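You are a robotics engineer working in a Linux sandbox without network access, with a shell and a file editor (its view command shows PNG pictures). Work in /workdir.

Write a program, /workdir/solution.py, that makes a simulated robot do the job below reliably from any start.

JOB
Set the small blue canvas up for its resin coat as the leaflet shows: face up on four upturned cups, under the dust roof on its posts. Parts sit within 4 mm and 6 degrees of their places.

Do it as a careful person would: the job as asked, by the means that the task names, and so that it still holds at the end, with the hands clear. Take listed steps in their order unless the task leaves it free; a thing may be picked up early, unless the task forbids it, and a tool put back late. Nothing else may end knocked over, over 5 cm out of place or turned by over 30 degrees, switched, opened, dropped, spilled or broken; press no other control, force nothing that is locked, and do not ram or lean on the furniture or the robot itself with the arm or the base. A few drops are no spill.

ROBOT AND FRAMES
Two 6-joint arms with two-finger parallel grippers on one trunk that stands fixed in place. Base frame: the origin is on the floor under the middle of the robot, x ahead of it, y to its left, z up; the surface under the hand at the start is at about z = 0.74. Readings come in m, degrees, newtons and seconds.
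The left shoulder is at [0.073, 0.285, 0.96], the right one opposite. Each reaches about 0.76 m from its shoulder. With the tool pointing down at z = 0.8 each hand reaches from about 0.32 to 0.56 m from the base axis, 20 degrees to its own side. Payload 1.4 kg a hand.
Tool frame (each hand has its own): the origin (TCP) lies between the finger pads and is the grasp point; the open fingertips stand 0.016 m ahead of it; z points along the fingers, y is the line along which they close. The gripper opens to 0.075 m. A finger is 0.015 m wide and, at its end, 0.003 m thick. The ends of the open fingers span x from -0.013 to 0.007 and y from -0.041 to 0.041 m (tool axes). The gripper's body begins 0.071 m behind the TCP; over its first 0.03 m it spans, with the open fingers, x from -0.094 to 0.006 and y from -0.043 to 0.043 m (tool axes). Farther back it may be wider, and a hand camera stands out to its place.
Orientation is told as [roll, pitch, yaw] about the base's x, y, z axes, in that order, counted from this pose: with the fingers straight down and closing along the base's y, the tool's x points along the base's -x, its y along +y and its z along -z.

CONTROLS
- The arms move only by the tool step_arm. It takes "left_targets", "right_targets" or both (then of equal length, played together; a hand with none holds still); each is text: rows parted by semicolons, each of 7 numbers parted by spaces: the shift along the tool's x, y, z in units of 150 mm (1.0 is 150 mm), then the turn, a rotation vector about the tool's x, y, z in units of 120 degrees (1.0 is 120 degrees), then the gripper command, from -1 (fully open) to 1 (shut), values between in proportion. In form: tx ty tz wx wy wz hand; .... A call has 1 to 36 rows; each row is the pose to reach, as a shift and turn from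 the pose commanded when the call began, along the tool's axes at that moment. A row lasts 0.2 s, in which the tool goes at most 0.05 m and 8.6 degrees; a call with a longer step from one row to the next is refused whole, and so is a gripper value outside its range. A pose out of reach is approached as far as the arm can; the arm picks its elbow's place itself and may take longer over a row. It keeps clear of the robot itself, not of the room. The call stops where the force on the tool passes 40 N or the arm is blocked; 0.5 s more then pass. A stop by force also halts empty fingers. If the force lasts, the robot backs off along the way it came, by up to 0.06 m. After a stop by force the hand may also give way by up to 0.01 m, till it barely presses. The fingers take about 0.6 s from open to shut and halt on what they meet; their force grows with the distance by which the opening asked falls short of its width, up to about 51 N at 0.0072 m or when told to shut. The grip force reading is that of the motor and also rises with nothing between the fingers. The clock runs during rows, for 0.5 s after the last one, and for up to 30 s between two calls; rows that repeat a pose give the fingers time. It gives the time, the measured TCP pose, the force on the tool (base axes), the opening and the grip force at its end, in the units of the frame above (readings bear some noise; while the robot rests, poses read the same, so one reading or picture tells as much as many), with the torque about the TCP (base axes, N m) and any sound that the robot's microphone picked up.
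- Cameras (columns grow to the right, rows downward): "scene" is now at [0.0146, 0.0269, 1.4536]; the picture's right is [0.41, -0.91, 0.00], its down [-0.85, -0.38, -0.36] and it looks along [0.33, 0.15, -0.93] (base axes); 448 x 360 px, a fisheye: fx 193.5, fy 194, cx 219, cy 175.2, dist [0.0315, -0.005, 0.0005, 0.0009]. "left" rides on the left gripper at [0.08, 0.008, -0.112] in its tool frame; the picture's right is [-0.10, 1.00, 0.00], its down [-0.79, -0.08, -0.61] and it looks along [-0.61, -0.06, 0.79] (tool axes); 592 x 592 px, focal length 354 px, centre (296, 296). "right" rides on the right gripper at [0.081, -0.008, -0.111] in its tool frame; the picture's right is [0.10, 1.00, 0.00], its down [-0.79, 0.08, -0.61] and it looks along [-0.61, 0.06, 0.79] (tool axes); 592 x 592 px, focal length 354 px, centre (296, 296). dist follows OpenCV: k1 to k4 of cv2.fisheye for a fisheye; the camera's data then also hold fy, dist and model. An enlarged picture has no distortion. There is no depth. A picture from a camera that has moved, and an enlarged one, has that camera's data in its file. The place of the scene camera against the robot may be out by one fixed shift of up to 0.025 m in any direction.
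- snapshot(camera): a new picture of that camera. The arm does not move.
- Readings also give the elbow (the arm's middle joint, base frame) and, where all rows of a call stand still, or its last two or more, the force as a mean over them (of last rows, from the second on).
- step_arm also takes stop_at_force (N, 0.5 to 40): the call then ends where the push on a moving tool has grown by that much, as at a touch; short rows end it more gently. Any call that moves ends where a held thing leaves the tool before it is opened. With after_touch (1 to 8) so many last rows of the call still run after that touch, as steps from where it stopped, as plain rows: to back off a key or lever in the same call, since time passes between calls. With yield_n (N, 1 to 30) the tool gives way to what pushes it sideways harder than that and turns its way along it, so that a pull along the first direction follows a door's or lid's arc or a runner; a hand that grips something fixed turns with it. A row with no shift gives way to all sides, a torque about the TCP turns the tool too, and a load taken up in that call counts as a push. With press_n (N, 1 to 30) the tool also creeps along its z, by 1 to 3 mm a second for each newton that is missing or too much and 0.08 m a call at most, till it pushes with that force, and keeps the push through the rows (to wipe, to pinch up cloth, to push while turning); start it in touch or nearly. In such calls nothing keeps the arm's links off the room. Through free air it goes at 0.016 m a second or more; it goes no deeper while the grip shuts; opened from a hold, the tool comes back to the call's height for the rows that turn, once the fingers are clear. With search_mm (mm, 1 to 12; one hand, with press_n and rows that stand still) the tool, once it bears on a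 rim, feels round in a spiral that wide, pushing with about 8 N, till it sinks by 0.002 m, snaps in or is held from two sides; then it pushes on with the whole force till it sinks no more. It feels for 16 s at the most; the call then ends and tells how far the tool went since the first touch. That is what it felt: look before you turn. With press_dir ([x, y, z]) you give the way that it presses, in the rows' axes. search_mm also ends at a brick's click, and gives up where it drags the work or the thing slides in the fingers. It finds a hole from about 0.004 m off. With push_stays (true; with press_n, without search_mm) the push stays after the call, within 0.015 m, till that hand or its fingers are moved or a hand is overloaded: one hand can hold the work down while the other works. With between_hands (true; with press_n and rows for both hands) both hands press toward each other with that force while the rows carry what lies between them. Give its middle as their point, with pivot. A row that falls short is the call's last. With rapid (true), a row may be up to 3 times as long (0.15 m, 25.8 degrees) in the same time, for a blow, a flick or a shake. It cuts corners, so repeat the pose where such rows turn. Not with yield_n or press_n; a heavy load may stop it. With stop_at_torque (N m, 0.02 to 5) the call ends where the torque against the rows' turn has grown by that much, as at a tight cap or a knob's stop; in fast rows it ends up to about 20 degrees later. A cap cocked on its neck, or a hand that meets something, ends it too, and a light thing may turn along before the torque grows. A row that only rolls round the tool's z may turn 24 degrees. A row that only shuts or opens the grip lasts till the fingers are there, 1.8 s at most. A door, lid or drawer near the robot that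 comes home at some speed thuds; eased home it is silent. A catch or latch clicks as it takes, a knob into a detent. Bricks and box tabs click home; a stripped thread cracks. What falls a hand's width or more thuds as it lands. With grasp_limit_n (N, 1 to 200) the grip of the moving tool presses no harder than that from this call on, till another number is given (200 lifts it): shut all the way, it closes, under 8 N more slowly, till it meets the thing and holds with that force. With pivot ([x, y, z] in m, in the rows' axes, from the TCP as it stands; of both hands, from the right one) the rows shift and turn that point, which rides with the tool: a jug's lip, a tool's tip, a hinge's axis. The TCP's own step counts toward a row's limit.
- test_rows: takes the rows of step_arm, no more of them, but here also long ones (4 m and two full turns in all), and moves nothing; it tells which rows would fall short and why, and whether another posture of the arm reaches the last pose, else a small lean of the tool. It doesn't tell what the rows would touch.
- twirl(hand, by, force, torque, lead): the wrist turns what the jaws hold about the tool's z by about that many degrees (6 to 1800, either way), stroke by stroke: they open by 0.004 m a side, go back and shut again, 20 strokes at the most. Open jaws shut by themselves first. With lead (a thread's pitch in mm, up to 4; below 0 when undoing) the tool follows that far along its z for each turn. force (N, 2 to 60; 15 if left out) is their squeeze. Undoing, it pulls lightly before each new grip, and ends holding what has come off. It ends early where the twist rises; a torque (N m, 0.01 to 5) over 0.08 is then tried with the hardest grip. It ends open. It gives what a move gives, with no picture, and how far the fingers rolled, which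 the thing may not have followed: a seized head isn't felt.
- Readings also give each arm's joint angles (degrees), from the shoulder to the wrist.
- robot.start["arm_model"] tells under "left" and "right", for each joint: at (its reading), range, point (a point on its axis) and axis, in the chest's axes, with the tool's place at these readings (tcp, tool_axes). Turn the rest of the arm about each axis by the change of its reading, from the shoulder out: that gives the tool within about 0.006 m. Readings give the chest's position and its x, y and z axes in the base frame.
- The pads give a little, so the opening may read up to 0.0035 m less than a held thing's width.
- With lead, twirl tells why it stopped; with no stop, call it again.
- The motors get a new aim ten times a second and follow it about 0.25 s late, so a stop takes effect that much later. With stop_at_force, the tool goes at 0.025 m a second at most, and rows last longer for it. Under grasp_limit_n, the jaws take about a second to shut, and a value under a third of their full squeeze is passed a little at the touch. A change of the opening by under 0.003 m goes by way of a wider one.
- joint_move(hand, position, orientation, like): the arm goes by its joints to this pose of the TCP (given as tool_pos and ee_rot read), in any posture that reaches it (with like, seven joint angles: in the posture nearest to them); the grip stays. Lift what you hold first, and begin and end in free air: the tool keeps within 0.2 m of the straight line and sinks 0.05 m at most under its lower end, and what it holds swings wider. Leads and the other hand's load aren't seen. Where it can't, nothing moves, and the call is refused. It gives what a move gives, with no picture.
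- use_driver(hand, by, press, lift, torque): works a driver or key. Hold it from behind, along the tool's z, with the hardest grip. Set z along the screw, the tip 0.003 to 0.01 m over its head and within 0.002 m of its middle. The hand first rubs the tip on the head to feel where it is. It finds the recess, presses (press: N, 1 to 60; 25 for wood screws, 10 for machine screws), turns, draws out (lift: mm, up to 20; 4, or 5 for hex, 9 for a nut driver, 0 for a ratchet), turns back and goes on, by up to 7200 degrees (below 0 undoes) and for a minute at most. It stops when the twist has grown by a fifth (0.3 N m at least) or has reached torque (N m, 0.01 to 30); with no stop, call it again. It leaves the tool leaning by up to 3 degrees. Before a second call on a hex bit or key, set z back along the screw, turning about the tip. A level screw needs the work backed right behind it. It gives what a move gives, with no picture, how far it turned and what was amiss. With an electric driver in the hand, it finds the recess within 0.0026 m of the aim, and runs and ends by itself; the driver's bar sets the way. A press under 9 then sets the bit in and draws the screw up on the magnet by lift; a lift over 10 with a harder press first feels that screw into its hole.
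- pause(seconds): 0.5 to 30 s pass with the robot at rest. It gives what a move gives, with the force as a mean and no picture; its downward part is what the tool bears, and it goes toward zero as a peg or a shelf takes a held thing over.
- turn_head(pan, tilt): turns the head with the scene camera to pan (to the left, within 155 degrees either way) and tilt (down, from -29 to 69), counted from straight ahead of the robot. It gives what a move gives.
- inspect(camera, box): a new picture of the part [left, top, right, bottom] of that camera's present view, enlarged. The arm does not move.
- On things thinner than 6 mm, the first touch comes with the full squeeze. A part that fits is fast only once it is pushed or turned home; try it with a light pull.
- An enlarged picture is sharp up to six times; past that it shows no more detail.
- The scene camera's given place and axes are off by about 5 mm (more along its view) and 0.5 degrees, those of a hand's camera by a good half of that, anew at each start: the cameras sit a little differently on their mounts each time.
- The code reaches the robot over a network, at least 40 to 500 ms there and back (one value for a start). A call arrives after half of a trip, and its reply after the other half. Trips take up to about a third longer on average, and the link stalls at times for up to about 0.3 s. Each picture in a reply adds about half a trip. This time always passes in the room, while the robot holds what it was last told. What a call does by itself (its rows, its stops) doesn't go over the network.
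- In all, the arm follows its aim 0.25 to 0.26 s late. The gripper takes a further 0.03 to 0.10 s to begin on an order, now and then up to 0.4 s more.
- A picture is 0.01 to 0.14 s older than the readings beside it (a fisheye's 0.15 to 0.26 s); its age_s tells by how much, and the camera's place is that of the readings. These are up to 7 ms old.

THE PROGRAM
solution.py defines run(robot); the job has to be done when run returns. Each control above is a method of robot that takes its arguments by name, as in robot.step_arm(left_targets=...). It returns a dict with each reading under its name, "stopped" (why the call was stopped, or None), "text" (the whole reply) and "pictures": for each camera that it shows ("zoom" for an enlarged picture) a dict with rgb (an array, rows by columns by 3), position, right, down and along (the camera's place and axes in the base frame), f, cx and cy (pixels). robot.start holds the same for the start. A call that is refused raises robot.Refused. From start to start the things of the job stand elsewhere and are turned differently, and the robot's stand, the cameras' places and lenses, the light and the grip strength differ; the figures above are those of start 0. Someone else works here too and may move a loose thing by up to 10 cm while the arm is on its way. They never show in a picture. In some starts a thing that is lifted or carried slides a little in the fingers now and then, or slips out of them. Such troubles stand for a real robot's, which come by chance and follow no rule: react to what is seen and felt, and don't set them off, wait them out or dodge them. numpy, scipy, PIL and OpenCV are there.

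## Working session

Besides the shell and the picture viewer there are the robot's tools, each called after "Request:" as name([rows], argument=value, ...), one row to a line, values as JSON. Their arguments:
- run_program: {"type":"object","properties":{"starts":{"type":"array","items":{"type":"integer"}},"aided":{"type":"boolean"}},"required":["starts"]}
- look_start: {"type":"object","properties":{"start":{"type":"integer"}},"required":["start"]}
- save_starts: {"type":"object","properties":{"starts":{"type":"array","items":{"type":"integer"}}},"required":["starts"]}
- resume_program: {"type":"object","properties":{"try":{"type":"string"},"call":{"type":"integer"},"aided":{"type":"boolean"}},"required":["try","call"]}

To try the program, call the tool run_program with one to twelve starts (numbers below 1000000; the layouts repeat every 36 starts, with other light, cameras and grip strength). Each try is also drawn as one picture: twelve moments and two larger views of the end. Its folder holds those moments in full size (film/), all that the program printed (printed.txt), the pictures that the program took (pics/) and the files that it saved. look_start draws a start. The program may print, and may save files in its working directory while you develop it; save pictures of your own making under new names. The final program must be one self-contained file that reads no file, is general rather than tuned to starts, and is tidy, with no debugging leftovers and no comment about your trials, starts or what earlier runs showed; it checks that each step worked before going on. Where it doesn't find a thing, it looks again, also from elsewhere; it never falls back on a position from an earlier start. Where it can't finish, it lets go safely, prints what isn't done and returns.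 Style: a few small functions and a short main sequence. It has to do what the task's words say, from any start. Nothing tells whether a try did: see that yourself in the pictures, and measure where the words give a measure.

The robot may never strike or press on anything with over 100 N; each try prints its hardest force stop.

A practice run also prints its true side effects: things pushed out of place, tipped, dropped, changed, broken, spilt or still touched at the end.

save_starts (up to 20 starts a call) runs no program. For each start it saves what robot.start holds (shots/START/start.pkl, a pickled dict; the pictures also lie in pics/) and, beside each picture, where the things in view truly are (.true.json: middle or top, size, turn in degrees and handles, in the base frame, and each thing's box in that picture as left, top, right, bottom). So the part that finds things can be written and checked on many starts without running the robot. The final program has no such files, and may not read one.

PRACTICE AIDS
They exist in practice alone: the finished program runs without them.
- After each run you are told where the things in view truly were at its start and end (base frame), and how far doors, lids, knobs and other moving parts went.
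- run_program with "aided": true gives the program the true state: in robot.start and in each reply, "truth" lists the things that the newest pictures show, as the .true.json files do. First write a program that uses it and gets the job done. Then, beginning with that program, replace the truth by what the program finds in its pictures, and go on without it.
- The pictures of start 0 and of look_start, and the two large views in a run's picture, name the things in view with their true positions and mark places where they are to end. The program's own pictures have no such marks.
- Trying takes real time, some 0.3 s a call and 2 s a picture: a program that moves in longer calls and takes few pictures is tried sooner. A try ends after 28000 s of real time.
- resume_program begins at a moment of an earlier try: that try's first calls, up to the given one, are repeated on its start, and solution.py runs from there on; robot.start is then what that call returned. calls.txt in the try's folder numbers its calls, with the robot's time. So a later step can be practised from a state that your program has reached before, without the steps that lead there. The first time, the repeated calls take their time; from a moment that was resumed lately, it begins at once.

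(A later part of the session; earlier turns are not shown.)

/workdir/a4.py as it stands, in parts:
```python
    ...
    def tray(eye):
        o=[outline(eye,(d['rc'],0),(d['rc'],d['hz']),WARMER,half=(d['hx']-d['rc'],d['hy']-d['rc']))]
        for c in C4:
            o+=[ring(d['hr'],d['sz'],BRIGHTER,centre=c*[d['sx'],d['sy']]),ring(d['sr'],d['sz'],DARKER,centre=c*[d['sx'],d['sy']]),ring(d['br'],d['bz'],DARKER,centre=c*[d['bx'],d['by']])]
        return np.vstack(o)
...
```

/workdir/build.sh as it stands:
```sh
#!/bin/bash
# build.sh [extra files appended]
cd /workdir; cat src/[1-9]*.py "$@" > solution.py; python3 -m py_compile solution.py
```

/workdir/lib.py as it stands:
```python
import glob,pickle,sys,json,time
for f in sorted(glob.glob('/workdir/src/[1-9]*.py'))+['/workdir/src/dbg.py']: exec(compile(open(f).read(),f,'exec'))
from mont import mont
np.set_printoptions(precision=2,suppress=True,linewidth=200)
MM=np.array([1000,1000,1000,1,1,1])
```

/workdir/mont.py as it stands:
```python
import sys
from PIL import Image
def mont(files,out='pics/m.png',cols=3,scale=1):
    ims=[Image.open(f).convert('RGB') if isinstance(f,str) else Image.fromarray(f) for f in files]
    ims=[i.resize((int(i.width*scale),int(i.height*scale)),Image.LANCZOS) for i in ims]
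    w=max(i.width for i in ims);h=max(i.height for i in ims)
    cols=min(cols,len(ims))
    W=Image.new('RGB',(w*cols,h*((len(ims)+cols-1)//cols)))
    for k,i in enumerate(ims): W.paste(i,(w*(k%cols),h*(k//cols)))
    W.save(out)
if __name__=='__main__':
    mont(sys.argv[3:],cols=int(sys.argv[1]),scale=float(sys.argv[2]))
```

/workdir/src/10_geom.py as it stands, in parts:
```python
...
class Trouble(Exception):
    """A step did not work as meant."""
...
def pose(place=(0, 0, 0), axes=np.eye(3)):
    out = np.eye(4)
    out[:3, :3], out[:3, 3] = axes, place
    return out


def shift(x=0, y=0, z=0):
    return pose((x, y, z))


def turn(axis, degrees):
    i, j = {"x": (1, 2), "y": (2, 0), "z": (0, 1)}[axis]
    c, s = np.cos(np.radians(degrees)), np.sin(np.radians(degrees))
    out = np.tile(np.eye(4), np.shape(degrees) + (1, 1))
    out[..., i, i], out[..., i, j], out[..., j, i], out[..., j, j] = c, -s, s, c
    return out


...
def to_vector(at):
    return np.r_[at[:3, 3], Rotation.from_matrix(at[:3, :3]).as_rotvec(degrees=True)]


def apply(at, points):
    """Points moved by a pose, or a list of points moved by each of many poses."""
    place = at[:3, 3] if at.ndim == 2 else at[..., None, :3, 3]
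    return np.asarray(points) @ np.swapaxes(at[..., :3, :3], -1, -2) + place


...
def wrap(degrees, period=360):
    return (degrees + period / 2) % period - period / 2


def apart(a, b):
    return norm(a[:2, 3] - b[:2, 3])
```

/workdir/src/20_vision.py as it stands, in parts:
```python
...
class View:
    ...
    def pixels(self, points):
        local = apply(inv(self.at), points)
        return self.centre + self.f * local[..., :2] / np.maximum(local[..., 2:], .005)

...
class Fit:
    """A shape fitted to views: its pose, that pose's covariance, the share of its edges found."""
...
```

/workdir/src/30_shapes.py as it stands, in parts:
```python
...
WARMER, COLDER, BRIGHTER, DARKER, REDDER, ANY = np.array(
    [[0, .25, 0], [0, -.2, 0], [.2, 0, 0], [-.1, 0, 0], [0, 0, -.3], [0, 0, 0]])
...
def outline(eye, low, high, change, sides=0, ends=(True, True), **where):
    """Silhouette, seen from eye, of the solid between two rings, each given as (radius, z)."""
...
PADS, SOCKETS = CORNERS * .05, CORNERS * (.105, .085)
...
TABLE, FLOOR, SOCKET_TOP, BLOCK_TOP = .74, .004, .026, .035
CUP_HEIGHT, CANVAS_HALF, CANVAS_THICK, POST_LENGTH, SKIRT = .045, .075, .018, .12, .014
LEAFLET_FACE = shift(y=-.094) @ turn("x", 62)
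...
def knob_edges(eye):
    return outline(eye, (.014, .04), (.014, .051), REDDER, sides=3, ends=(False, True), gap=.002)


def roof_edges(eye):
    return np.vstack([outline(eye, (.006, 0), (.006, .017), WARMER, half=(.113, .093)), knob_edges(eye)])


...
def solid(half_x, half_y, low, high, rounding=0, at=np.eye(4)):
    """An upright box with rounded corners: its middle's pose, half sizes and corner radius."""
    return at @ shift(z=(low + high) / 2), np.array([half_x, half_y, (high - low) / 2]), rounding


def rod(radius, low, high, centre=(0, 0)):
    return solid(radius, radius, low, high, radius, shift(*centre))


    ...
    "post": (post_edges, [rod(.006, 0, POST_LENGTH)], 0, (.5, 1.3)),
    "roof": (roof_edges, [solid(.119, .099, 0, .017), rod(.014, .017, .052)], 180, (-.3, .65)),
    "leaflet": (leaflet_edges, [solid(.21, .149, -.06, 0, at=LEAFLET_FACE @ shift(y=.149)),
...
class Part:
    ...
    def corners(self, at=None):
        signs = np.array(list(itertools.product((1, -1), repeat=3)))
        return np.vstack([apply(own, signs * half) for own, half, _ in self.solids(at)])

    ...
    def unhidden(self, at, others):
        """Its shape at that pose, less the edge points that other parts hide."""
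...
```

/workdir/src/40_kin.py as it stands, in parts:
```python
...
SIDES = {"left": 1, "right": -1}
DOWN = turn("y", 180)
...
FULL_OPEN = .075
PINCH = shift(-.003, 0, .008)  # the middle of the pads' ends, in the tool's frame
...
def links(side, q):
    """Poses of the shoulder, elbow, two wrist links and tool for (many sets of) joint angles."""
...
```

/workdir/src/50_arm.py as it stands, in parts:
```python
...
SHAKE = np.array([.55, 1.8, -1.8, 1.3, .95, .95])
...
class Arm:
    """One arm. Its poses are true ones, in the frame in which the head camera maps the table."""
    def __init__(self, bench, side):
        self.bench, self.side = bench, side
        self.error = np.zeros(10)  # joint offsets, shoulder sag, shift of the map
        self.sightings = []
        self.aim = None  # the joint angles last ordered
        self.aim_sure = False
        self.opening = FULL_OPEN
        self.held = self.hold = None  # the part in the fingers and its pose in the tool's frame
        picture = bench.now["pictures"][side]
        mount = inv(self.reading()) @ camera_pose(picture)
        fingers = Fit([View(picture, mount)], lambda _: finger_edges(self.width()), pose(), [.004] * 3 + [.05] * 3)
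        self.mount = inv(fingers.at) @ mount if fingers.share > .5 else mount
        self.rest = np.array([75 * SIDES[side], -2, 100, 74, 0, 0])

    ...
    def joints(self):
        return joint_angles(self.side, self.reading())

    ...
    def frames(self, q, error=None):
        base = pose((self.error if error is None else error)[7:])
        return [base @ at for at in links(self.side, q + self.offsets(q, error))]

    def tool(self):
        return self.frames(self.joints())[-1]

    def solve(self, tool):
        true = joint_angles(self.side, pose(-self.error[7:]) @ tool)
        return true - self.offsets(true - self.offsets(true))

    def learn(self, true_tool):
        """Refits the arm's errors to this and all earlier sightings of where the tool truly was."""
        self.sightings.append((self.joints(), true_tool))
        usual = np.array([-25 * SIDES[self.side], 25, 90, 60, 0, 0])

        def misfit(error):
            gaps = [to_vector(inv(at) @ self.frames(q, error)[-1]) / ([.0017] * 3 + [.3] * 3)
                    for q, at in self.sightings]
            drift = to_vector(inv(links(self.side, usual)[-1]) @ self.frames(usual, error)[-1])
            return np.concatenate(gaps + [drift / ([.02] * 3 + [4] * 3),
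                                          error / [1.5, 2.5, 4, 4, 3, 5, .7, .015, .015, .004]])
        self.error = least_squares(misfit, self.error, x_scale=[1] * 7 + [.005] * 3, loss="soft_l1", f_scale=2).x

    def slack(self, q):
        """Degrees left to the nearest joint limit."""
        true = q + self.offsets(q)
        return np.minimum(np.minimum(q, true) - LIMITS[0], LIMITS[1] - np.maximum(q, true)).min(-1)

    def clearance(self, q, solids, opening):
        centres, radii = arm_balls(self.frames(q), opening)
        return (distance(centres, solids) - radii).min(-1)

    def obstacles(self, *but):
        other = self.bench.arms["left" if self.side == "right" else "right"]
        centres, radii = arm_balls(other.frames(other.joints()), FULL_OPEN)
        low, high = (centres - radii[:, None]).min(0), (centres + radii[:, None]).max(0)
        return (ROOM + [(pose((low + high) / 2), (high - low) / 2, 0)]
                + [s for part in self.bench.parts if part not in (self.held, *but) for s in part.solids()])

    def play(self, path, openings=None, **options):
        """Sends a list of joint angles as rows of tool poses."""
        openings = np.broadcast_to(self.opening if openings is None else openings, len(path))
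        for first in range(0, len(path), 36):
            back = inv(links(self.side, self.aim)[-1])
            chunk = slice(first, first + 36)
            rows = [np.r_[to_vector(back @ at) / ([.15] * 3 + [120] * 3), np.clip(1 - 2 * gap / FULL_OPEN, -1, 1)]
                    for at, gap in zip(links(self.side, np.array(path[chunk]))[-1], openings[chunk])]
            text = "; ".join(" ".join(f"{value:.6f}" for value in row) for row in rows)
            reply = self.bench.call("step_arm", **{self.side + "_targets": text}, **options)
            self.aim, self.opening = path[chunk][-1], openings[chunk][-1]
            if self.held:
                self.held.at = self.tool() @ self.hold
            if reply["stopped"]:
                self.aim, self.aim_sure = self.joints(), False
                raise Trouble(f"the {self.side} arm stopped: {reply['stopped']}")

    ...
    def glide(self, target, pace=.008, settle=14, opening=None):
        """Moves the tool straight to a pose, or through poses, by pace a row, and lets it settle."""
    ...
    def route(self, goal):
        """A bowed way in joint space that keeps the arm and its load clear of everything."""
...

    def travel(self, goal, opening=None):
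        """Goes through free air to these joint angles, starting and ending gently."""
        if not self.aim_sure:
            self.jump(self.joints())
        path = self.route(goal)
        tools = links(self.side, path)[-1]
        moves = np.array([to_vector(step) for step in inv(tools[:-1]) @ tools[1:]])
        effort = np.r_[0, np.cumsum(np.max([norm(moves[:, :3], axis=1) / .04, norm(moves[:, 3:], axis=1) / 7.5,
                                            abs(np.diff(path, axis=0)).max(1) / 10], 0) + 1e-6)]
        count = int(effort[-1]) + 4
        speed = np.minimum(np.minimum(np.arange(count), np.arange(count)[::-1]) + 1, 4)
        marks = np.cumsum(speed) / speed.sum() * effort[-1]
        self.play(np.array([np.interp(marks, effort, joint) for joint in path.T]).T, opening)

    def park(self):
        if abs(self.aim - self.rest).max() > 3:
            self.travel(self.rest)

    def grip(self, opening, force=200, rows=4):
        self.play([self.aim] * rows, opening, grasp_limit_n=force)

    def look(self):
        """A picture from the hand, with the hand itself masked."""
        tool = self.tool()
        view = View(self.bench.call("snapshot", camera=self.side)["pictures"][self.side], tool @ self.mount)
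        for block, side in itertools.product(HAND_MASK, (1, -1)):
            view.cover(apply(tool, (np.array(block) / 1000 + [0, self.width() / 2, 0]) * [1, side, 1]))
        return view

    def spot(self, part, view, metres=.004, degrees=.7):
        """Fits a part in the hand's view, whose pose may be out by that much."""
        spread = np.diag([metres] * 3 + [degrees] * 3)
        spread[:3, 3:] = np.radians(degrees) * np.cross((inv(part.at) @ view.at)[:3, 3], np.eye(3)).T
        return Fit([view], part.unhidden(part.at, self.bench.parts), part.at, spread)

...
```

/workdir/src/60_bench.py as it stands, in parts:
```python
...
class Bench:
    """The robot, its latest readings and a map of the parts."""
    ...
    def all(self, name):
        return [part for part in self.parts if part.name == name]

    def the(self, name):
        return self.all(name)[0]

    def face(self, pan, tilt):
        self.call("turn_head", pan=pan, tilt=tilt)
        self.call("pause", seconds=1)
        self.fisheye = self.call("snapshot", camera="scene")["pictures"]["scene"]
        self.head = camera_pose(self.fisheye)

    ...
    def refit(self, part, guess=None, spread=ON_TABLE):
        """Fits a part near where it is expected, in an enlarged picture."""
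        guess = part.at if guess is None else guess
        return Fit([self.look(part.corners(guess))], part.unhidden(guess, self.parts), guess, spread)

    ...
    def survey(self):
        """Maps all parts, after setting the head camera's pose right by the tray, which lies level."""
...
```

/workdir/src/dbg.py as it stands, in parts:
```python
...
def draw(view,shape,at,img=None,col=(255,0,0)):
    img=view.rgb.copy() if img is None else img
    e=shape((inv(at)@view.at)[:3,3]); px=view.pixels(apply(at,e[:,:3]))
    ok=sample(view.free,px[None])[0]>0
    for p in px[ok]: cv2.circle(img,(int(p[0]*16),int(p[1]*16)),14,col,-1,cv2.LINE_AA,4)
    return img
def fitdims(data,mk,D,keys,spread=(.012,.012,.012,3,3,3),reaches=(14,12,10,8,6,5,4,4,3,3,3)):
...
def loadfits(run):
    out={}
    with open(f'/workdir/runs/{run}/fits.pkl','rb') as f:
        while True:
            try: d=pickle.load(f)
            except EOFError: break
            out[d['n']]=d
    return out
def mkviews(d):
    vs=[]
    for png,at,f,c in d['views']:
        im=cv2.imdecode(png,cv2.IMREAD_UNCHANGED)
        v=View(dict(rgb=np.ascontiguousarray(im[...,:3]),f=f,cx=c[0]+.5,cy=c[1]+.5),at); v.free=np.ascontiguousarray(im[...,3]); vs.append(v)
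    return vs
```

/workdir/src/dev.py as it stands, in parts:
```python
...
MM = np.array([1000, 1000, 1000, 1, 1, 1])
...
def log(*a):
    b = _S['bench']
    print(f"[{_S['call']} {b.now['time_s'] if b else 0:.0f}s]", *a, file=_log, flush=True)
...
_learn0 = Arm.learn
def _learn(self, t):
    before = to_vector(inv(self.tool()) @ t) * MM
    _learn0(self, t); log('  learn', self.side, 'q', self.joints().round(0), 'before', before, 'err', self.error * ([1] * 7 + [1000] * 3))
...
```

View /workdir/pics/m.png

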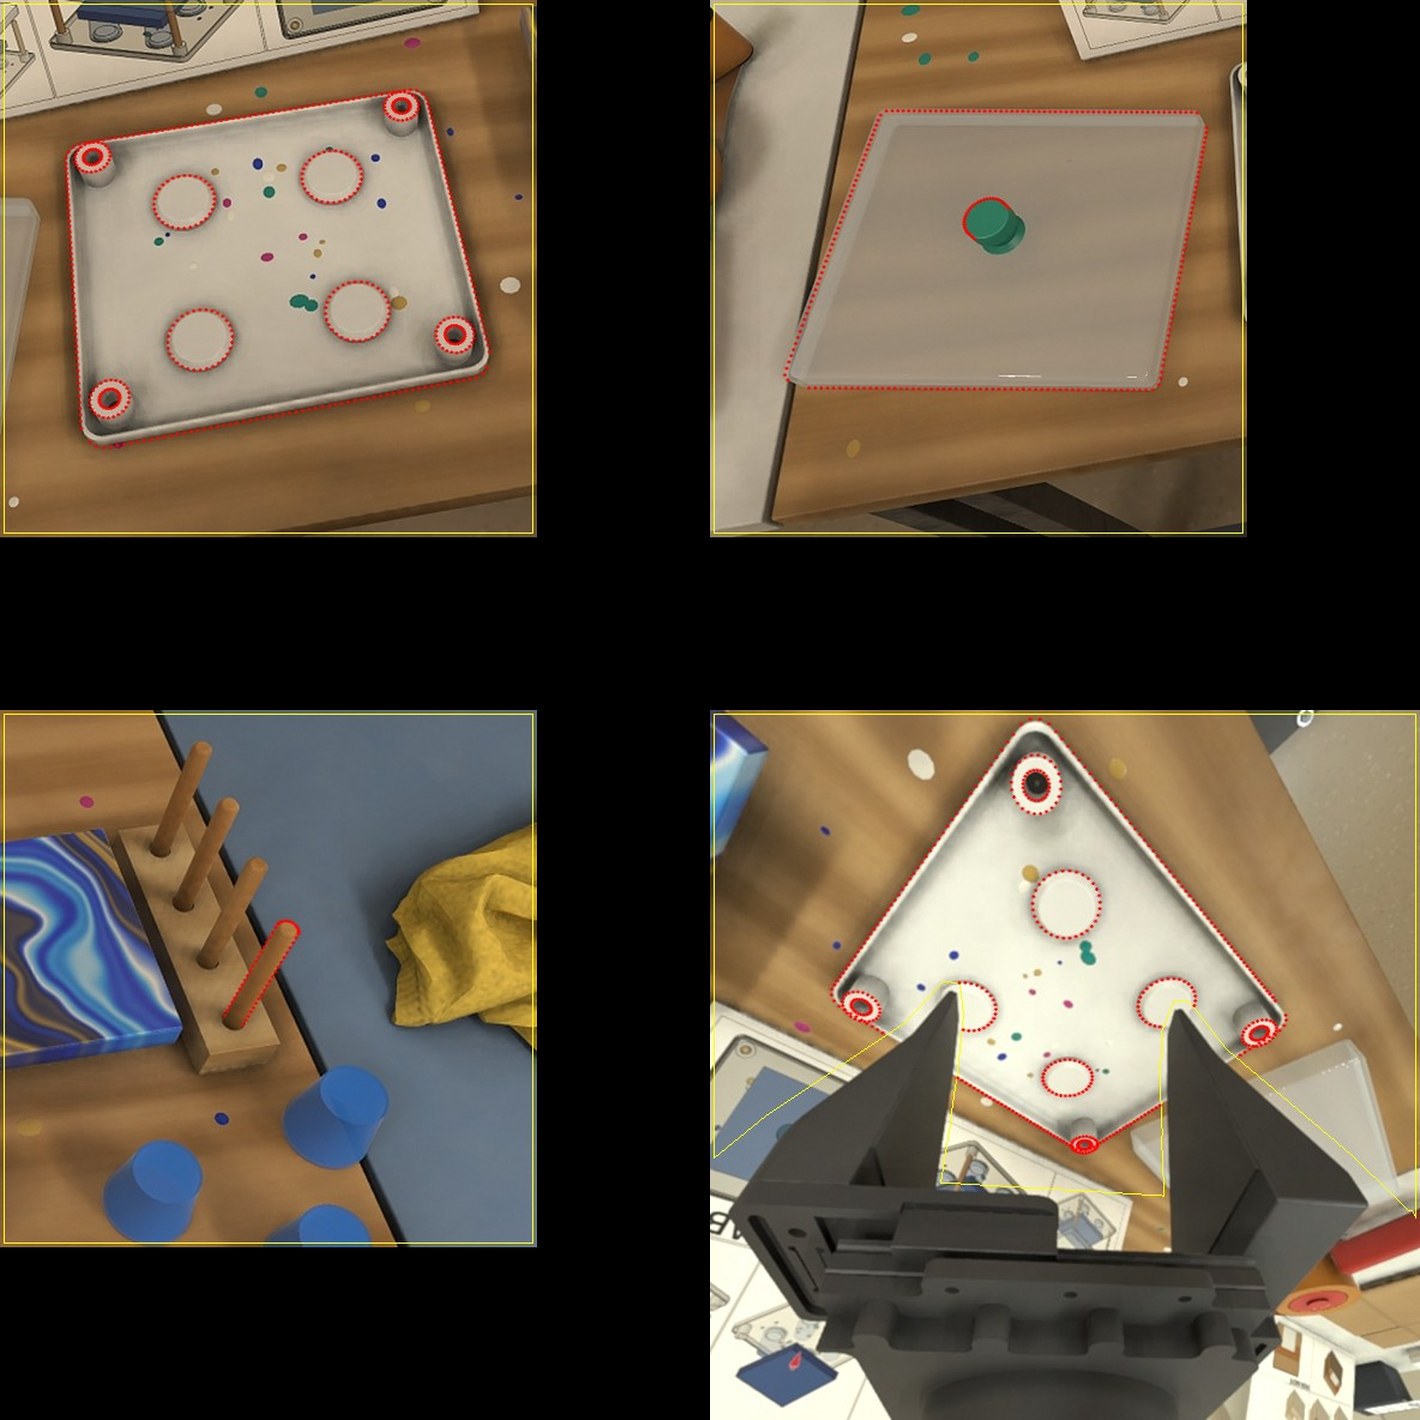

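```bash
cd /workdir && cat > t1.py <<'E'
from lib import *
data=[];crops=[]
for r in ('012_start0','011_start1','011_start21'):
    d=loadfits(r)[6]; at=d['at'].copy(); at[2,3]=.74
    data.append((mkviews(d)[0],at))
def mk(D):
    return lambda eye: np.vstack([outline(eye,(D['rc'],0),(D['rc'],D['h']),WARMER,half=(D['a']-D['rc'],D['b']-D['rc'])),
       outline(eye,(D['kr'],.04),(D['kr'],D['kh']),REDDER,sides=3,ends=(False,True),gap=.002),
       outline(eye,(D['fr'],D['h']),(D['fr'],.03),REDDER,ends=(True,False),gap=.002)])
D,data=fitdims(data,mk,dict(rc=.006,h=.018,a=.119,b=.099,kr=.014,kh=.051,fr=.013),['rc','h','a','b','kr','kh','fr'],spread=(.005,.005,.0002,.05,.05,2))
for v,at in data:
    im=draw(v,mk(D),at); c=v.pixels(apply(at,[0,0,.035])).astype(int)
    crops.append(cv2.resize(v.rgb[c[1]-45:c[1]+45,c[0]-45:c[0]+45],(448,448),interpolation=cv2.INTER_CUBIC)); crops.append(im)
mont(crops[::2]+crops[1::2],cols=3,scale=1)
E
python3 t1.py
```

```text
{'rc': (6.76, 0.62), 'h': (19.75, 0.55), 'a': (119.75, 0.2), 'b': (99.58, 0.13), 'kr': (14.39, 0.13), 'kh': (49.29, 0.48), 'fr': (13.45, 0.15)} 0.9871959026888605
```

View /workdir/pics/m.png

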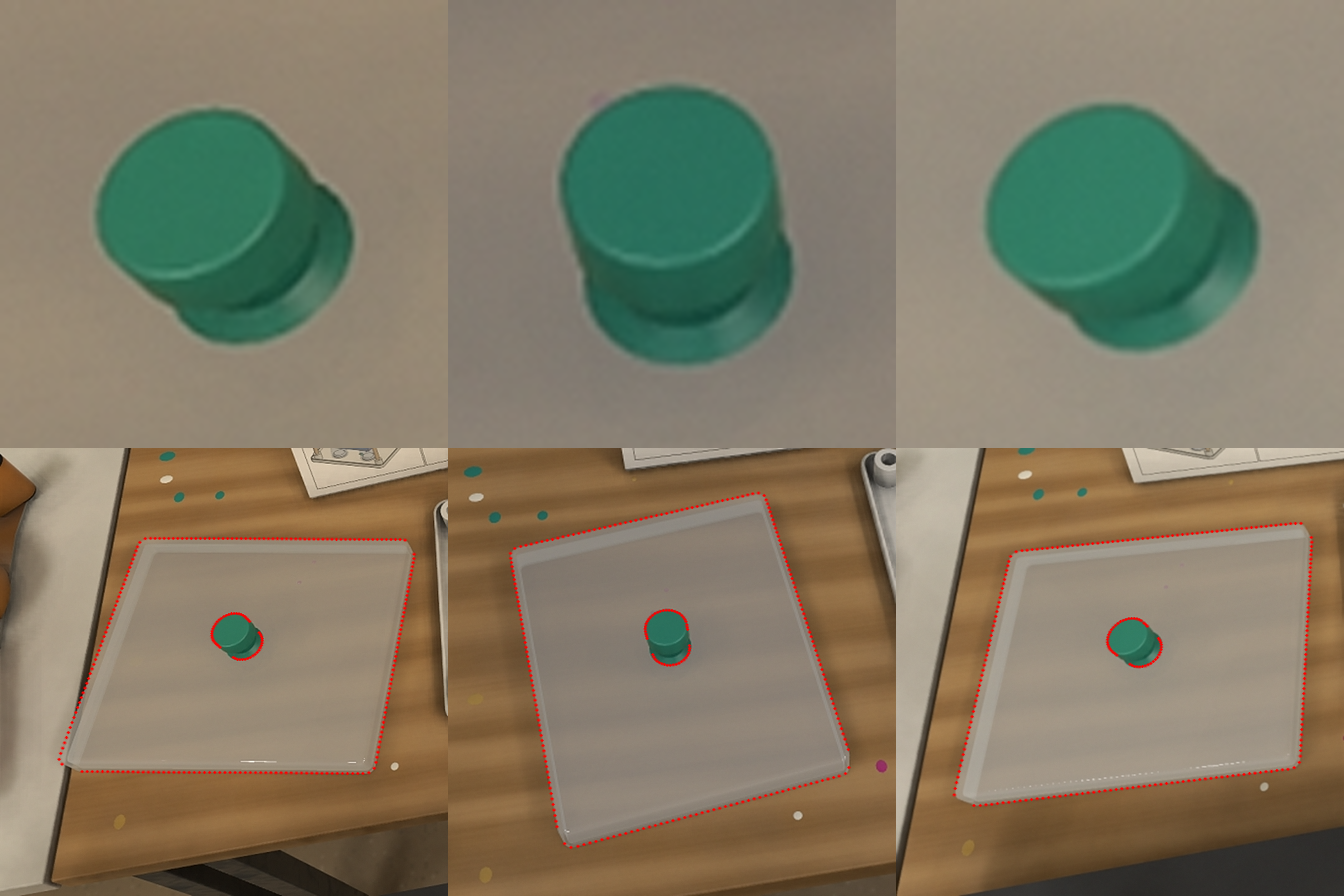

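```bash
cd /workdir && python3 - <<'E'
s=open('src/30_shapes.py').read()
s=s.replace('''    return outline(eye, (.014, .04), (.014, .051), REDDER, sides=3, ends=(False, True), gap=.002)''',
'''    return np.vstack([outline(eye, (.0142, .04), (.0142, .051), REDDER, sides=3, ends=(False, True), gap=.002),
                      outline(eye, (.0135, .022), (.0135, .03), REDDER, ends=(True, False))])''')
s=s.replace("(.006, 0), (.006, .017), WARMER","(.0063, 0), (.0063, .0215), WARMER")
s=s.replace("solid(.119, .099, 0, .017), rod(.014, .017, .052)","solid(.119, .099, 0, .022), rod(.014, .022, .052)")
s=s.replace(".018, .12, .014",".018, .12, .019")
open('src/30_shapes.py','w').write(s)

s=open('src/10_geom.py').read()
s+='''

def about(frame, spread):
    """A spread of shifts and turns along the axes of a frame, as a spread of the origin's pose."""
    axes = frame[:3, :3]
    return np.block([[axes, np.radians(np.cross(frame[:3, 3], axes.T).T)], [0 * axes, axes]]) * spread
'''
open('src/10_geom.py','w').write(s)

s=open('src/50_arm.py').read()
s=s.replace('''        self.sightings = []
''','''        self.sightings = []
        self.local = pose()  # what the last look adds to these errors, near where it was taken
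''')
s=s.replace('''        base = pose((self.error if error is None else error)[7:])''','''        base = self.local @ pose((self.error if error is None else error)[7:])''')
s=s.replace('''pose(-self.error[7:]) @ tool)''','''inv(self.local @ pose(self.error[7:])) @ tool)''')
a=s.index('    def learn(');b=s.index('    def slack(')
s=s[:a]+'''    def learn(self, part, fit):
        """Refits the arm's errors to this and all earlier sightings of mapped parts."""
        play = about(inv(fit.at) @ self.tool(), [.0015] * 3 + [.3] * 3)
        weights = inv(np.linalg.cholesky(fit.cov + play @ play.T))
        self.sightings.append((self.joints(), inv(part.at), inv(self.tool()) @ fit.at, weights))
        usual = np.array([-25 * SIDES[self.side], 25, 90, 60, 0, 0])

        def misfit(error):
            gaps = [weights @ to_vector(back @ self.frames(q, error)[-1] @ seen)
                    for q, back, seen, weights in self.sightings]
            drift = to_vector(inv(links(self.side, usual)[-1]) @ self.frames(usual, error)[-1])
            return np.concatenate(gaps + [drift / ([.025] * 3 + [4] * 3),
                                          error / [1.5, 2.5, 4, 4, 3, 5, .7, .015, .015, .004]])
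        self.error = least_squares(misfit, self.error, x_scale=[1] * 7 + [.005] * 3, loss="soft_l1", f_scale=2).x

'''+s[b:]
s=s.replace('''    def play(self, path,''','''    def strain(self, tools, opening, *but):
        """How awkward each tool pose is: near a joint's limit, near an obstacle, the wrist bent."""
        q = self.solve(tools)
        tight = np.maximum(0, 1 - self.slack(q) / 14)
        near = np.maximum(0, 1 - self.clearance(q, self.obstacles(*but), opening) / .012)
        return 10 * tight ** 2 + 10 * near ** 2 + (q[..., 4] / 70) ** 2 + (q[..., 5] / 110) ** 2

    def play(self, path,''')
s=s.replace('''    def travel(self, goal, opening=None):
        """Goes through free air to these joint angles, starting and ending gently."""
''','''    def travel(self, goal, opening=None):
        """Goes through free air to a tool pose or to joint angles, starting and ending gently."""
        self.local = pose()
''').replace('''        path = self.route(goal)
''','''        path = self.route(self.solve(goal) if goal.ndim == 2 else goal)
''')
a=s.index('    def spot(')
s=s[:a]+'''    def spot(self, part, view, metres, degrees):
        """Fits a part in the hand's view, whose pose may be out by that much."""
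        spread = about(inv(part.at) @ view.at, [metres] * 3 + [degrees] * 3)
        return Fit([view], part.unhidden(part.at, self.bench.parts), part.at, spread)

    def register(self, part, metres=.005):
        """Looks at a mapped part and sets the hand's pose right by it."""
        view = self.look()
        fit = self.spot(part, view, metres, .5)
        if fit.share < .5:
            raise Trouble(f"the {part.name} is not where it was")
        self.local = part.at @ inv(fit.at) @ self.local
        view.at = self.tool() @ self.mount
        return view

    def viewpoints(self, part):
        """Joint angles from which the hand's camera sees all of a part."""
        around, tilt, roll = np.random.default_rng(0).uniform([-120, -15, -25], [120, 50, 25], (600, 3)).T
        q = self.solve(pose(part.at[:3, 3]) @ turn("z", around) @ turn("y", -tilt) @ turn("x", roll)
                       @ DOWN @ pose(-apply(self.mount, [0, -.07, .29])))
        return q[(self.slack(q) > 12) & (self.clearance(q, self.obstacles(), FULL_OPEN) > .06)]

    def calibrate(self, parts):
        """Looks at parts from several sides to learn how the true pose differs from the readings."""
        visited = []
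        for part in parts * 2:
            choices = self.viewpoints(part)
            if len(self.sightings) == len(parts) or not len(choices):
                continue
            novelty = [norm((choices - q) * [1, 1, 1, 1, 1, .5], axis=1) for q in visited]
            visited.append(choices[np.argmax(np.min(novelty, 0) if visited else -abs(choices[:, 4:]).sum(1))])
            self.travel(visited[-1])
            fit = self.spot(part, self.look(), *((.008, 2) if self.sightings else (.016, 4)))
            if fit.share > .55:
                self.learn(part, fit)
        self.park()
        if len(self.sightings) < 3:
            raise Trouble(f"the {self.side} hand's camera does not find the parts")
'''
open('src/50_arm.py','w').write(s)

s=open('src/dev.py').read()
a=s.index('def _learn')
s=s[:a]+'''def _learn(self, part, fit):
    before = to_vector(inv(self.tool()) @ part.at @ inv(fit.at) @ self.tool()) * MM
    _learn0(self, part, fit); log('  learn', self.side, 'q', self.joints().round(0), 'before', before, 'err', self.error * ([1] * 7 + [1000] * 3))
Arm.learn = _learn
_play0 = Arm.play
def _play(self, path, *a, **k):
    try: _play0(self, path, *a, **k)
    finally:
        n = self.bench.now; t = self.tool(); c = self.frames(self.aim)[-1]
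        log(f" {sys._getframe(2).f_code.co_name}/{sys._getframe(1).f_code.co_name} {self.side[0]} n{len(path)}", t[:3, 3] * 1000, 'lag', (t - c)[:3, 3] * 1000, 'q', self.joints().round(0).astype(int),
            f"w {self.width()*1000:.1f} g {n[self.side+'_finger_force']} F", n[self.side + '_force'])
Arm.play = _play
'''
open('src/dev.py','w').write(s)
E
cat > src/70_handle.py <<'E'


# ---------------------------------------------------------------- picking and placing

# name: height of the pinch, opening on the way, grip force, width when held, lift that frees it
GRIPS = {"cup": (.033, .07, 10, .044, .02), "post": (.098, .036, 30, .012, .036), "roof": (.042, .06, 40, .028, .03)}
SLIDE = [.003, .001, .003, 1.5, 5, 1.5]  # how a held part may lie off, in the tool's axes


def choose(arm, part, place):
    """The easiest pinch from above: its strain, the tool's pose on the part, the place turned to suit."""
    height, opening, _, _, lift = GRIPS[part.name]
    tilts, sides = np.arange(-10, 66, 5)[:, None], np.arange(-180, 180, 6)
    grasps = shift(z=height) @ turn("z", sides) @ turn("y", -tilts) @ DOWN @ inv(PINCH)
    here, there = (arm.strain(np.array([at, shift(z=lift) @ at])[:, None, None] @ grasps, opening, part).max(0)
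                   for at in (part.at, place))
    unlike = wrap(sides[:, None] - sides, part.period or 6) != 0
    strain = here[:, :, None] + there[:, None] + 1e3 * unlike + (tilts[..., None] / 30) ** 2
    t, i, j = np.unravel_index(strain.argmin(), strain.shape)
    return strain.min(), grasps[t, i], place @ grasps[t, j] @ inv(grasps[t, i])


def pick(arm, part, grasp):
    _, opening, force, width, lift = GRIPS[part.name]
    arm.travel(part.at @ grasp @ shift(z=-.07), opening)
    arm.register(part, .007)
    arm.glide(part.at @ grasp @ shift(z=-.03), settle=8)
    arm.register(part, .002)
    arm.glide(part.at @ grasp)
    arm.grip(0, force, 8)
    if abs(arm.width() - width) > .006:
        raise Trouble(f"the fingers missed the {part.name}")
    arm.held, arm.hold = part, inv(arm.tool()) @ part.at
    arm.glide(shift(z=lift) @ part.at @ grasp, .004, 0)


def feel(arm):
    """Looks how the held part lies in the fingers, from the hand and from the head."""
    part, bench = arm.held, arm.bench
    view = arm.register(bench.the("tray"))
    guess = arm.tool() @ arm.hold
    fit = Fit([view, bench.look(part.corners(guess))], part.unhidden(guess, bench.parts), guess,
              about(inv(arm.hold) @ PINCH, SLIDE))
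    if fit.share < .4:
        raise Trouble(f"the {part.name} is not to be seen in the fingers")
    part.at, arm.hold = fit.at, inv(arm.tool()) @ fit.at


def align(arm, target, tolerance):
    """Brings the held part to a pose over the tray, by sight."""
    arm.travel(shift(z=.02) @ target @ inv(arm.hold))
    feel(arm)
    for _ in range(4):
        arm.glide(target @ inv(arm.hold), settle=18)
        feel(arm)
        if apart(arm.held.at, target) < tolerance:
            return


def release(arm, opening):
    arm.held = None
    arm.grip(opening)
    arm.glide(arm.frames(arm.aim)[-1] @ shift(z=-.045), settle=0)


def move(arm, part, place, above, tolerance):
    _, grasp, place = choose(arm, part, place)
    pick(arm, part, grasp)
    align(arm, shift(z=above) @ place, tolerance)
    arm.glide(place @ inv(arm.hold), .002, 8)
    release(arm, GRIPS[part.name][1])
E
cat > src/t_cup.py <<'E'

def run(robot):
    b=Bench(robot)
    for arm in b.arms.values():
        arm.travel(arm.rest)
    b.face(-10,58)
    b.survey()
    arm=b.arms['right']; tray=b.the('tray'); cv=b.the('canvas')
    arm.calibrate([tray,tray,tray,cv,cv,tray])
    for q,back,seen,w in arm.sightings: log('res',to_vector(back@arm.frames(q)[-1]@seen)*MM)
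    far=lambda p:-norm(p[:2]-[.06,-.3])
    for name,spots,above,tol in (('cup',PADS,.012,.001),('post',SOCKETS,.028,.0006)):
        for part,p in zip(b.all(name),sorted(apply(tray.at,np.c_[spots,[FLOOR]*4]),key=far)):
            log('==',name,p*1000,choose(arm,part,pose(p))[0])
            move(arm,part,pose(p),above,tol)
            arm.park()
            part.at=b.refit(part,pose(p),[.004,.004,.001,1,1,.1]).at
E
./build.sh src/t_cup.py src/dev.py
```

```text
(no output)
```

Request:
run_program(starts=[0], aided=true)

```text
start 0: the program crashed; ended at 104 s after 52 calls; force stops 0; side effects: coat cup is still touched; picture: runs/013_start0/film.png
truly, at the start (base frame, m): drip tray middle [0.41, 0.006, 0.753], turned -89.0 degrees; riser cup middle [0.324, -0.191, 0.762], turned 137.0 degrees; riser cup middle [0.315, -0.303, 0.762], turned -92.0 degrees; riser cup middle [0.263, -0.378, 0.762], turned -162.0 degrees; riser cup middle [0.342, -0.423, 0.762], turned -107.0 degrees; small blue canvas middle [0.471, -0.265, 0.784], turned -90.0 degrees; roof post middle [0.41, -0.383, 0.804], turned -90.0 degrees; roof post middle [0.454, -0.383, 0.804], turned -90.0 degrees; roof post middle [0.498, -0.383, 0.804], turned -90.0 degrees; roof post middle [0.542, -0.383, 0.804], turned -90.0 degrees; dust roof middle [0.394, 0.288, 0.766], turned 80.0 degrees; yellow t-shirt middle [0.443, -0.631, 0.766], its own corners (two of the hem, then the upper outer ends) [[0.461, -0.639, 0.741], [0.427, -0.581, 0.741], [0.405, -0.544, 0.745], [0.509, -0.704, 0.741]], the middle of its top edge [0.442, -0.516, 0.741], 24% lying open; post holder middle [0.476, -0.383, 0.753], turned -90.0 degrees; canvas block middle [0.471, -0.265, 0.757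], turned -90.0 degrees; coating leaflet middle [0.657, 0.048, 0.873], turned -85.0 degrees
truly, at the end (base frame, m): drip tray middle [0.41, 0.006, 0.753], turned -89.0 degrees; riser cup middle [0.455, 0.055, 0.784], turned 154.0 degrees; small blue canvas middle [0.471, -0.265, 0.784], turned -90.0 degrees; roof post middle [0.41, -0.383, 0.804], turned -90.0 degrees; roof post middle [0.454, -0.383, 0.804], turned -90.0 degrees; roof post middle [0.498, -0.383, 0.804], turned -90.0 degrees; roof post middle [0.542, -0.383, 0.804], turned -90.0 degrees; dust roof middle [0.394, 0.288, 0.766], turned 80.0 degrees; coating leaflet middle [0.657, 0.048, 0.873], turned -85.0 degrees; red tape gun middle [0.445, 0.539, 0.769], turned 10.0 degrees; brown carton back bottom flap middle [0.322, 0.815, 0.751], turned to 0.0 degrees (shut 90.0, open 0.0); post holder middle [0.476, -0.383, 0.753], turned -90.0 degrees; brown carton right wall middle [0.411, 0.78, 0.744], turned to 2.0 degrees (shut 90.0, open 0.0)
truly, parts that move: brown carton back bottom flap turns from 90 (shut) to 0 (open) degrees: 0 at the start, 0 to 0 on the way, 0 at the end; brown carton right bottom flap turns from 90 (shut) to 0 (open) degrees: -0 at the start, -0 to -0 on the way, -0 at the end; brown carton right wall turns from 90 (shut) to 0 (open) degrees: 2 at the start, 2 to 2 on the way, 2 at the end
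Traceback (most recent call last):
  File "solution.py", line 897, in run
    move(arm,part,pose(p),above,tol)
    ~~~~^^^^^^^^^^^^^^^^^^^^^^^^^^^^
  File "solution.py", line 880, in move
    align(arm, shift(z=above) @ place, tolerance)
    ~~~~~^^^^^^^^^^^^^^^^^^^^^^^^^^^^^^^^^^^^^^^^
  File "solution.py", line 865, in align
    arm.glide(target @ inv(arm.hold), settle=18)
    ~~~~~~~~~^^^^^^^^^^^^^^^^^^^^^^^^^^^^^^^^^^^
  File "solution.py", line 587, in glide
    raise Trouble(f"the {self.side} arm cannot reach there")
<run_path>.Trouble: the right arm cannot reach there
```

```bash
cd /workdir && tail -n +15 runs/013_start0/log.txt | head -75
```

```text
[22 13s]   fit13 add/refit cup sh 1.00 n 60 [ 298.8 -299.8  739.9] yaw -0.0 lean 0.0 d [ 0.  -0.1 -0.1] T [315, -303, 740] -92.0 0
[23 13s]   fit14 add/refit cup sh 0.93 n 56 [ 325.6 -419.9  739.9] yaw -0.0 lean 0.0 d [ 0.2 -0.1 -0.1] T [342, -423, 740] -107.0 0
[24 39s]  calibrate/travel r n22 [347.3 -42.9 894.1] lag [-0.6 -6.3  2.2] q [40 29 86 57  1 -7] w 74.9 g 0.0 F [-5.4, -5.3, -1.0]
[25 39s]   fit15 calibrate/spot tray sh 0.86 n 420 [414.3  20.7 744.4] yaw 85.1 lean 3.9 d [19.7 11.   4.4] T [410, 6, 740] -89.0 0
[25 39s]   learn right q [40. 29. 86. 57.  1. -7.] before [10.2 -4.3 -3.   0.2  4.  -6. ] err [ 0.4  0.1  0.   3.8 -0.   5.6  0.   5.6  2.7  0.7]
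[26 43s]  calibrate/travel r n11 [344.2 -93.8 856.8] lag [-1.   0.1 -2.4] q [ 39   4 135   6   4  44] w 74.9 g 0.0 F [3.5, 4.7, -1.1]
[27 43s]   fit16 calibrate/spot tray sh 0.75 n 340 [398.9  12.2 746.5] yaw 90.8 lean 1.4 d [4.3 2.5 6.5] T [410, 6, 740] -89.0 0
[27 43s]   learn right q [ 39.   4. 135.   6.   4.  44.] before [ 1.8  3.3  2.2 -0.9  1.  -0.3] err [ 0.2  0.1  0.9  3.9 -0.   6.  -1.1  6.9  6.9  1.3]
[28 49s]  calibrate/travel r n22 [334.4 -31.4 890. ] lag [-0.8 -0.3  1. ] q [ 31  10 122  21  16 -86] w 74.9 g 0.0 F [-1.6, 0.2, 0.9]
[29 49s]   fit17 calibrate/spot tray sh 0.89 n 409 [394.2   8.8 739. ] yaw 91.0 lean 0.9 d [-0.4 -0.9 -1. ] T [410, 6, 740] -89.0 0
[29 49s]   learn right q [ 31.  10. 122.  21.  16. -86.] before [ 2.1 -0.5 -0.  -0.5 -0.6 -0.5] err [-0.5 -0.5  1.6  3.6  0.   6.8 -0.9  5.4 11.6  1.1]
[30 53s]  calibrate/travel r n13 [ 351.7 -155.7  849.7] lag [-0.6  0.4 -0.8] q [ 43  24 112  46 -48 -85] w 74.9 g 0.1 F [-1.3, -2.9, -0.4]
[31 53s]   fit18 calibrate/spot canvas sh 0.80 n 140 [ 462.  -266.6  772. ] yaw 1.4 lean 1.3 d [ 7.  -4.9 -3. ] T [471, -265, 775] -90.0 0
[31 53s]   learn right q [ 43.  24. 112.  46. -48. -85.] before [ 2.   4.7 -8.7  2.   0.7  0.1] err [-1.3 -0.1  0.9  4.2  0.1  7.5 -1.   0.7 15.9  0.4]
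[32 57s]  calibrate/travel r n15 [ 447.  -254.1  940.8] lag [-0.8 -0.9  0.6] q [ -6  24  86  63  12 -93] w 74.9 g 0.0 F [-4.4, 0.7, -1.9]
[33 57s]   fit19 calibrate/spot canvas sh 0.86 n 151 [ 448.1 -261.6  773.2] yaw -0.1 lean 2.0 d [-6.9 -0.  -1.8] T [471, -265, 775] -90.0 0
[33 57s]   learn right q [ -6.  24.  86.  63.  12. -93.] before [-3.   2.8 -2.5 -1.4  1.3 -0.2] err [-1.2  0.5  0.6  3.8  0.3  7.4 -1.6  0.1 13.9  2. ]
[34 64s]  calibrate/travel r n29 [ 416.  -121.4  843.6] lag [ 2.  -0.8  3.3] q [ 17  26 106  34  36  75] w 74.9 g 0.0 F [-2.2, -1.5, 1.5]
[35 64s]   fit20 calibrate/spot tray sh 0.72 n 332 [393.4  12.6 740.4] yaw 91.0 lean 0.5 d [-1.1  2.9  0.4] T [410, 6, 740] -89.0 0
[35 64s]   learn right q [ 17.  26. 106.  34.  36.  75.] before [ 1.5 -1.4 -1.7 -0.3  0.4  0. ] err [-1.   0.7  0.2  4.1  0.2  7.3 -1.6  0.3 12.4  1.6]
[36 71s]  park/travel r n27 [ 114.7 -516.1 1001.2] lag [ 2.7  0.1 -3.4] q [-75  -2 101  73   1   0] w 74.9 g 0.0 F [0.3, 2.8, -1.9]
[36 71s] res [ 1.1  0.9  1.   0.2 -0.   0.2]
[36 71s] res [ 1.6 -1.9  1.3 -0.6 -0.1 -0.2]
[36 71s] res [-0.1 -0.8  0.1  0.4 -0.1 -0.1]
[36 71s] res [ 5.2 -4.4 -3.2  0.8 -0.6  1.4]
[36 71s] res [-3.8 -1.9 -1.1 -1.1  1.4  0.1]
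[36 71s] res [ 2.2  0.8  0.2 -0.  -0.4 -0.1]
[36 71s] == cup [443.6  60.6 744. ] 0.1117372882339628
[37 76s]  pick/travel r n17 [ 295.9 -199.2  853.9] lag [ 1.5 -3.5  4.6] q [ 22   2 131  31   1   1] w 70.1 g 0.1 F [-0.1, -0.8, 1.7]
[38 76s]   fit21 register/spot cup sh 1.00 n 60 [ 306.1 -185.6  739.8] yaw 0.0 lean 0.2 d [-2.6  1.9 -0.2] T [324, -191, 740] 137.0 0
[39 80s]  pick/glide r n14 [ 299.8 -192.5  809.8] lag [-0.7 -0.3 -0.1] q [ 24  10 134  21   1   0] w 70.1 g 0.1 F [-0.2, -0.2, -0.1]
[40 80s]   fit22 register/spot cup sh 1.00 n 60 [ 309.2 -188.5  740.7] yaw -0.0 lean 0.2 d [ 0.5 -1.   0.8] T [324, -191, 740] 137.0 0
[41 84s]  pick/glide r n18 [ 303.6 -190.   779.3] lag [-1.4 -0.4 -1. ] q [ 24  16 135  14   1   0] w 70.1 g 0.1 F [-0.7, -0.7, 0.5]
[42 88s]  pick/grip r n8 [ 304.1 -189.6  779.5] lag [-0.9  0.  -0.8] q [ 24  16 135  14   1   0] w 42.4 g 11.5 F [-0.4, -0.9, -0.1]
[43 90s]  pick/glide r n6 [ 301.1 -191.8  794.4] lag [-3.9 -2.1 -5.9] q [ 24  14 134  18   1   0] w 42.4 g 11.8 F [2.5, 1.3, -4.3]
[44 93s]  align/travel r n13 [438.9  55.4 816.5] lag [-1.  -1.8  0.9] q [43 65 41 60  1 -2] w 42.4 g 11.4 F [-7.3, -8.0, -2.3]
[45 93s]   fit23 register/spot tray sh 0.92 n 113 [402.1  16.6 745.7] yaw 91.5 lean 0.8 d [7.5 6.9 5.7] T [410, 6, 740] -89.0 0
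[46 93s]   fit24 align/feel cup sh 0.71 n 52 [435.8  52.9 770.4] yaw 17.0 lean 0.6 d [ 0.1  0.8 -0.1] T [454, 52, 775] 154.0 0
[47 99s]  align/glide r n21 [437.5  54.5 789.3] lag [-2.3 -2.1 -6.3] q [44 70 34 61  1 -1] w 42.4 g 11.5 F [-2.6, -3.2, -0.9]
[48 99s]   fit25 register/spot tray sh 0.82 n 134 [393.7   7.9 737.3] yaw 90.9 lean 0.7 d [-0.9 -1.8 -2.7] T [410, 6, 740] -89.0 0
[49 99s]   fit26 align/feel cup sh 0.99 n 73 [441.9  59.9 753.3] yaw 18.2 lean 0.9 d [ 0.3 -0.   0.1] T [456, 56, 753] 155.0 0
[50 104s]  align/glide r n19 [442.2  59.4 801.4] lag [2.1 2.7 5.8] q [43 73 27 65  1 -2] w 42.3 g 11.2 F [-6.9, -7.2, -0.5]
[51 104s]   fit27 register/spot tray sh 0.84 n 96 [400.3  14.9 740.5] yaw 91.1 lean 0.3 d [5.7 5.3 0.5] T [410, 6, 740] -89.0 0
[52 104s]   fit28 align/feel cup sh 1.00 n 71 [444.5  62.4 762.5] yaw 17.7 lean 14.1 d [3.9 3.9 0.9] T [455, 55, 754] 154.0 15
[52 104s] TROUBLE the right arm cannot reach there
```

```bash
cd /workdir && python3 - <<'E'
from lib import *
r='runs/013_start0/fit%03d.jpg'
mont([cv2.imread(r%n)[:,:592,::-1] for n in (18,19,22,23,26,28)],cols=3,scale=.85)
E
```

```text
(no output)
```

View /workdir/pics/m.png

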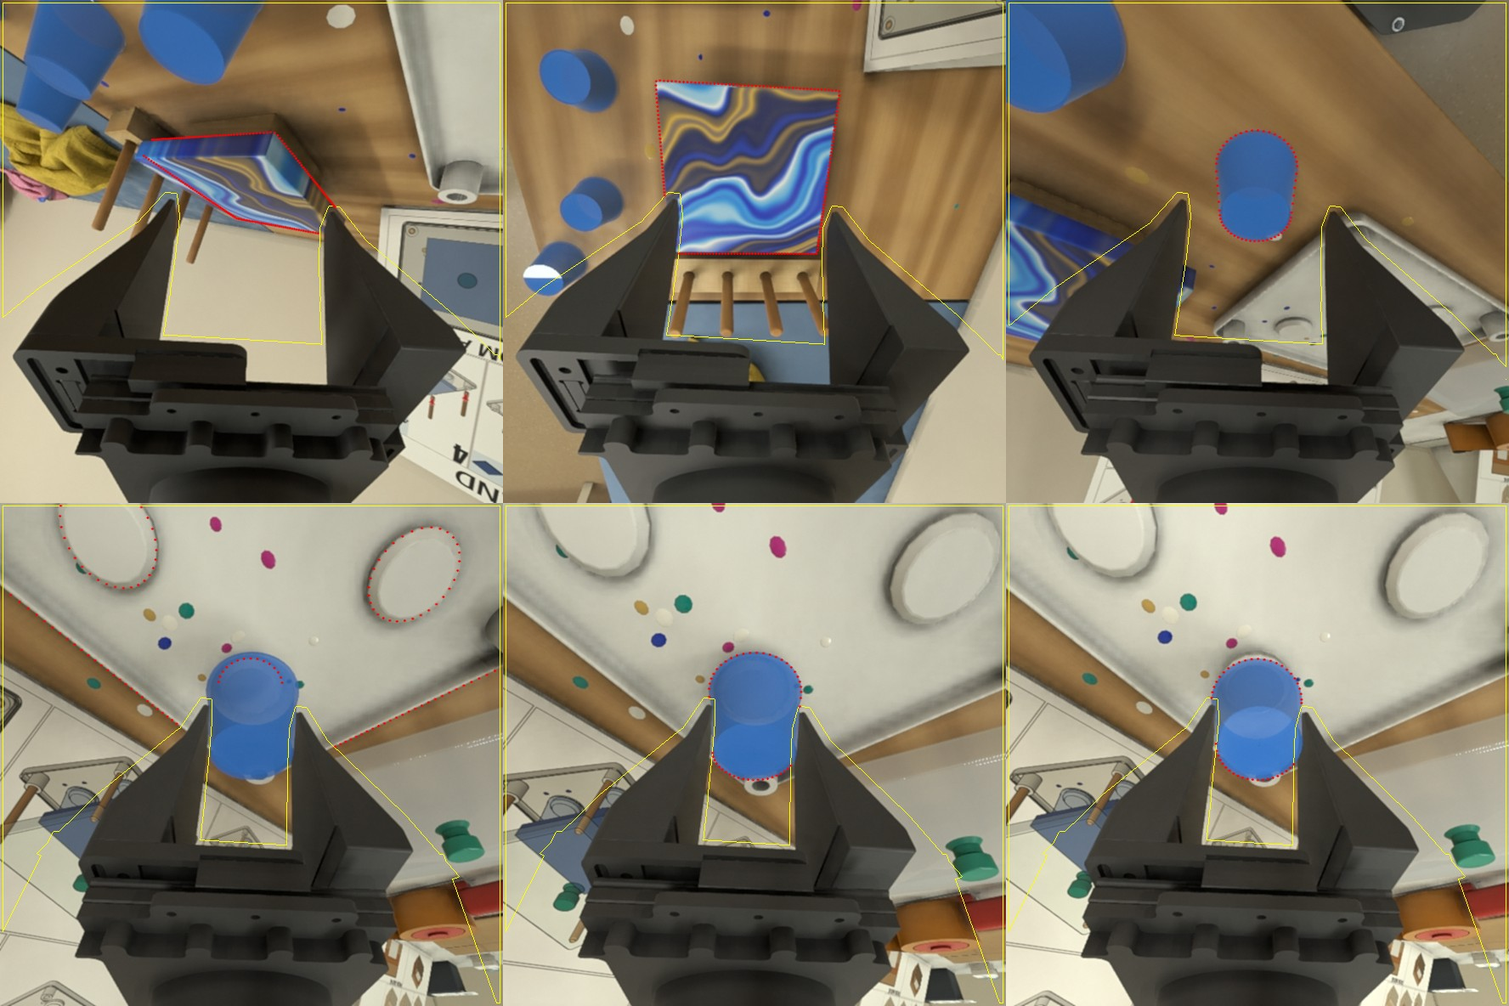

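```bash
cd /workdir && cat > src/t_dith.py <<'E'

def run(robot):
    b=Bench(robot); arm=b.arms['right']; rng=np.random.default_rng(1); out=[]
    for a in b.arms.values(): a.travel(a.rest)
    def go(q,n=3):
        arm.play(np.linspace(arm.aim,q,n+1)[1:]); return arm.joints()
    for q in ([-30,55,32,50,0,0],[-30,52,42,50,0,0],[-30,45,55,45,5,0],[-30,30,75,50,0,20],[-30,10,105,45,10,0]):
        q=np.array(q,float); arm.travel(q); rec=dict(q=q,d={},steps=[])
        for sc,rep,n in ((1,1,18),(1.5,1,18),(1,2,16)):
            es=[]
            for k in range(4):
                go(q+rng.choice([-3,3],6))
                f=np.repeat(np.linspace(1,0,n)*(-1)**np.arange(n),rep)
                arm.play(np.vstack([np.linspace(arm.aim,q,4)[1:],q+np.outer(f,SHAKE*sc)])); es.append(arm.joints()-q)
            rec['d'][sc,rep,n]=np.array(es)
        s=np.sign(SHAKE)
        for t in np.r_[np.arange(.25,3.1,.25),np.arange(2.75,-3.1,-.25),np.arange(-2.5,1.6,.5)]:
            rec['steps'].append((t,(go(q+s*t,1)-q)*s))
        out.append(rec)
    pickle.dump(out,open('d.pkl','wb'))
E
./build.sh src/t_dith.py src/dev.py
```

```text
(no output)
```

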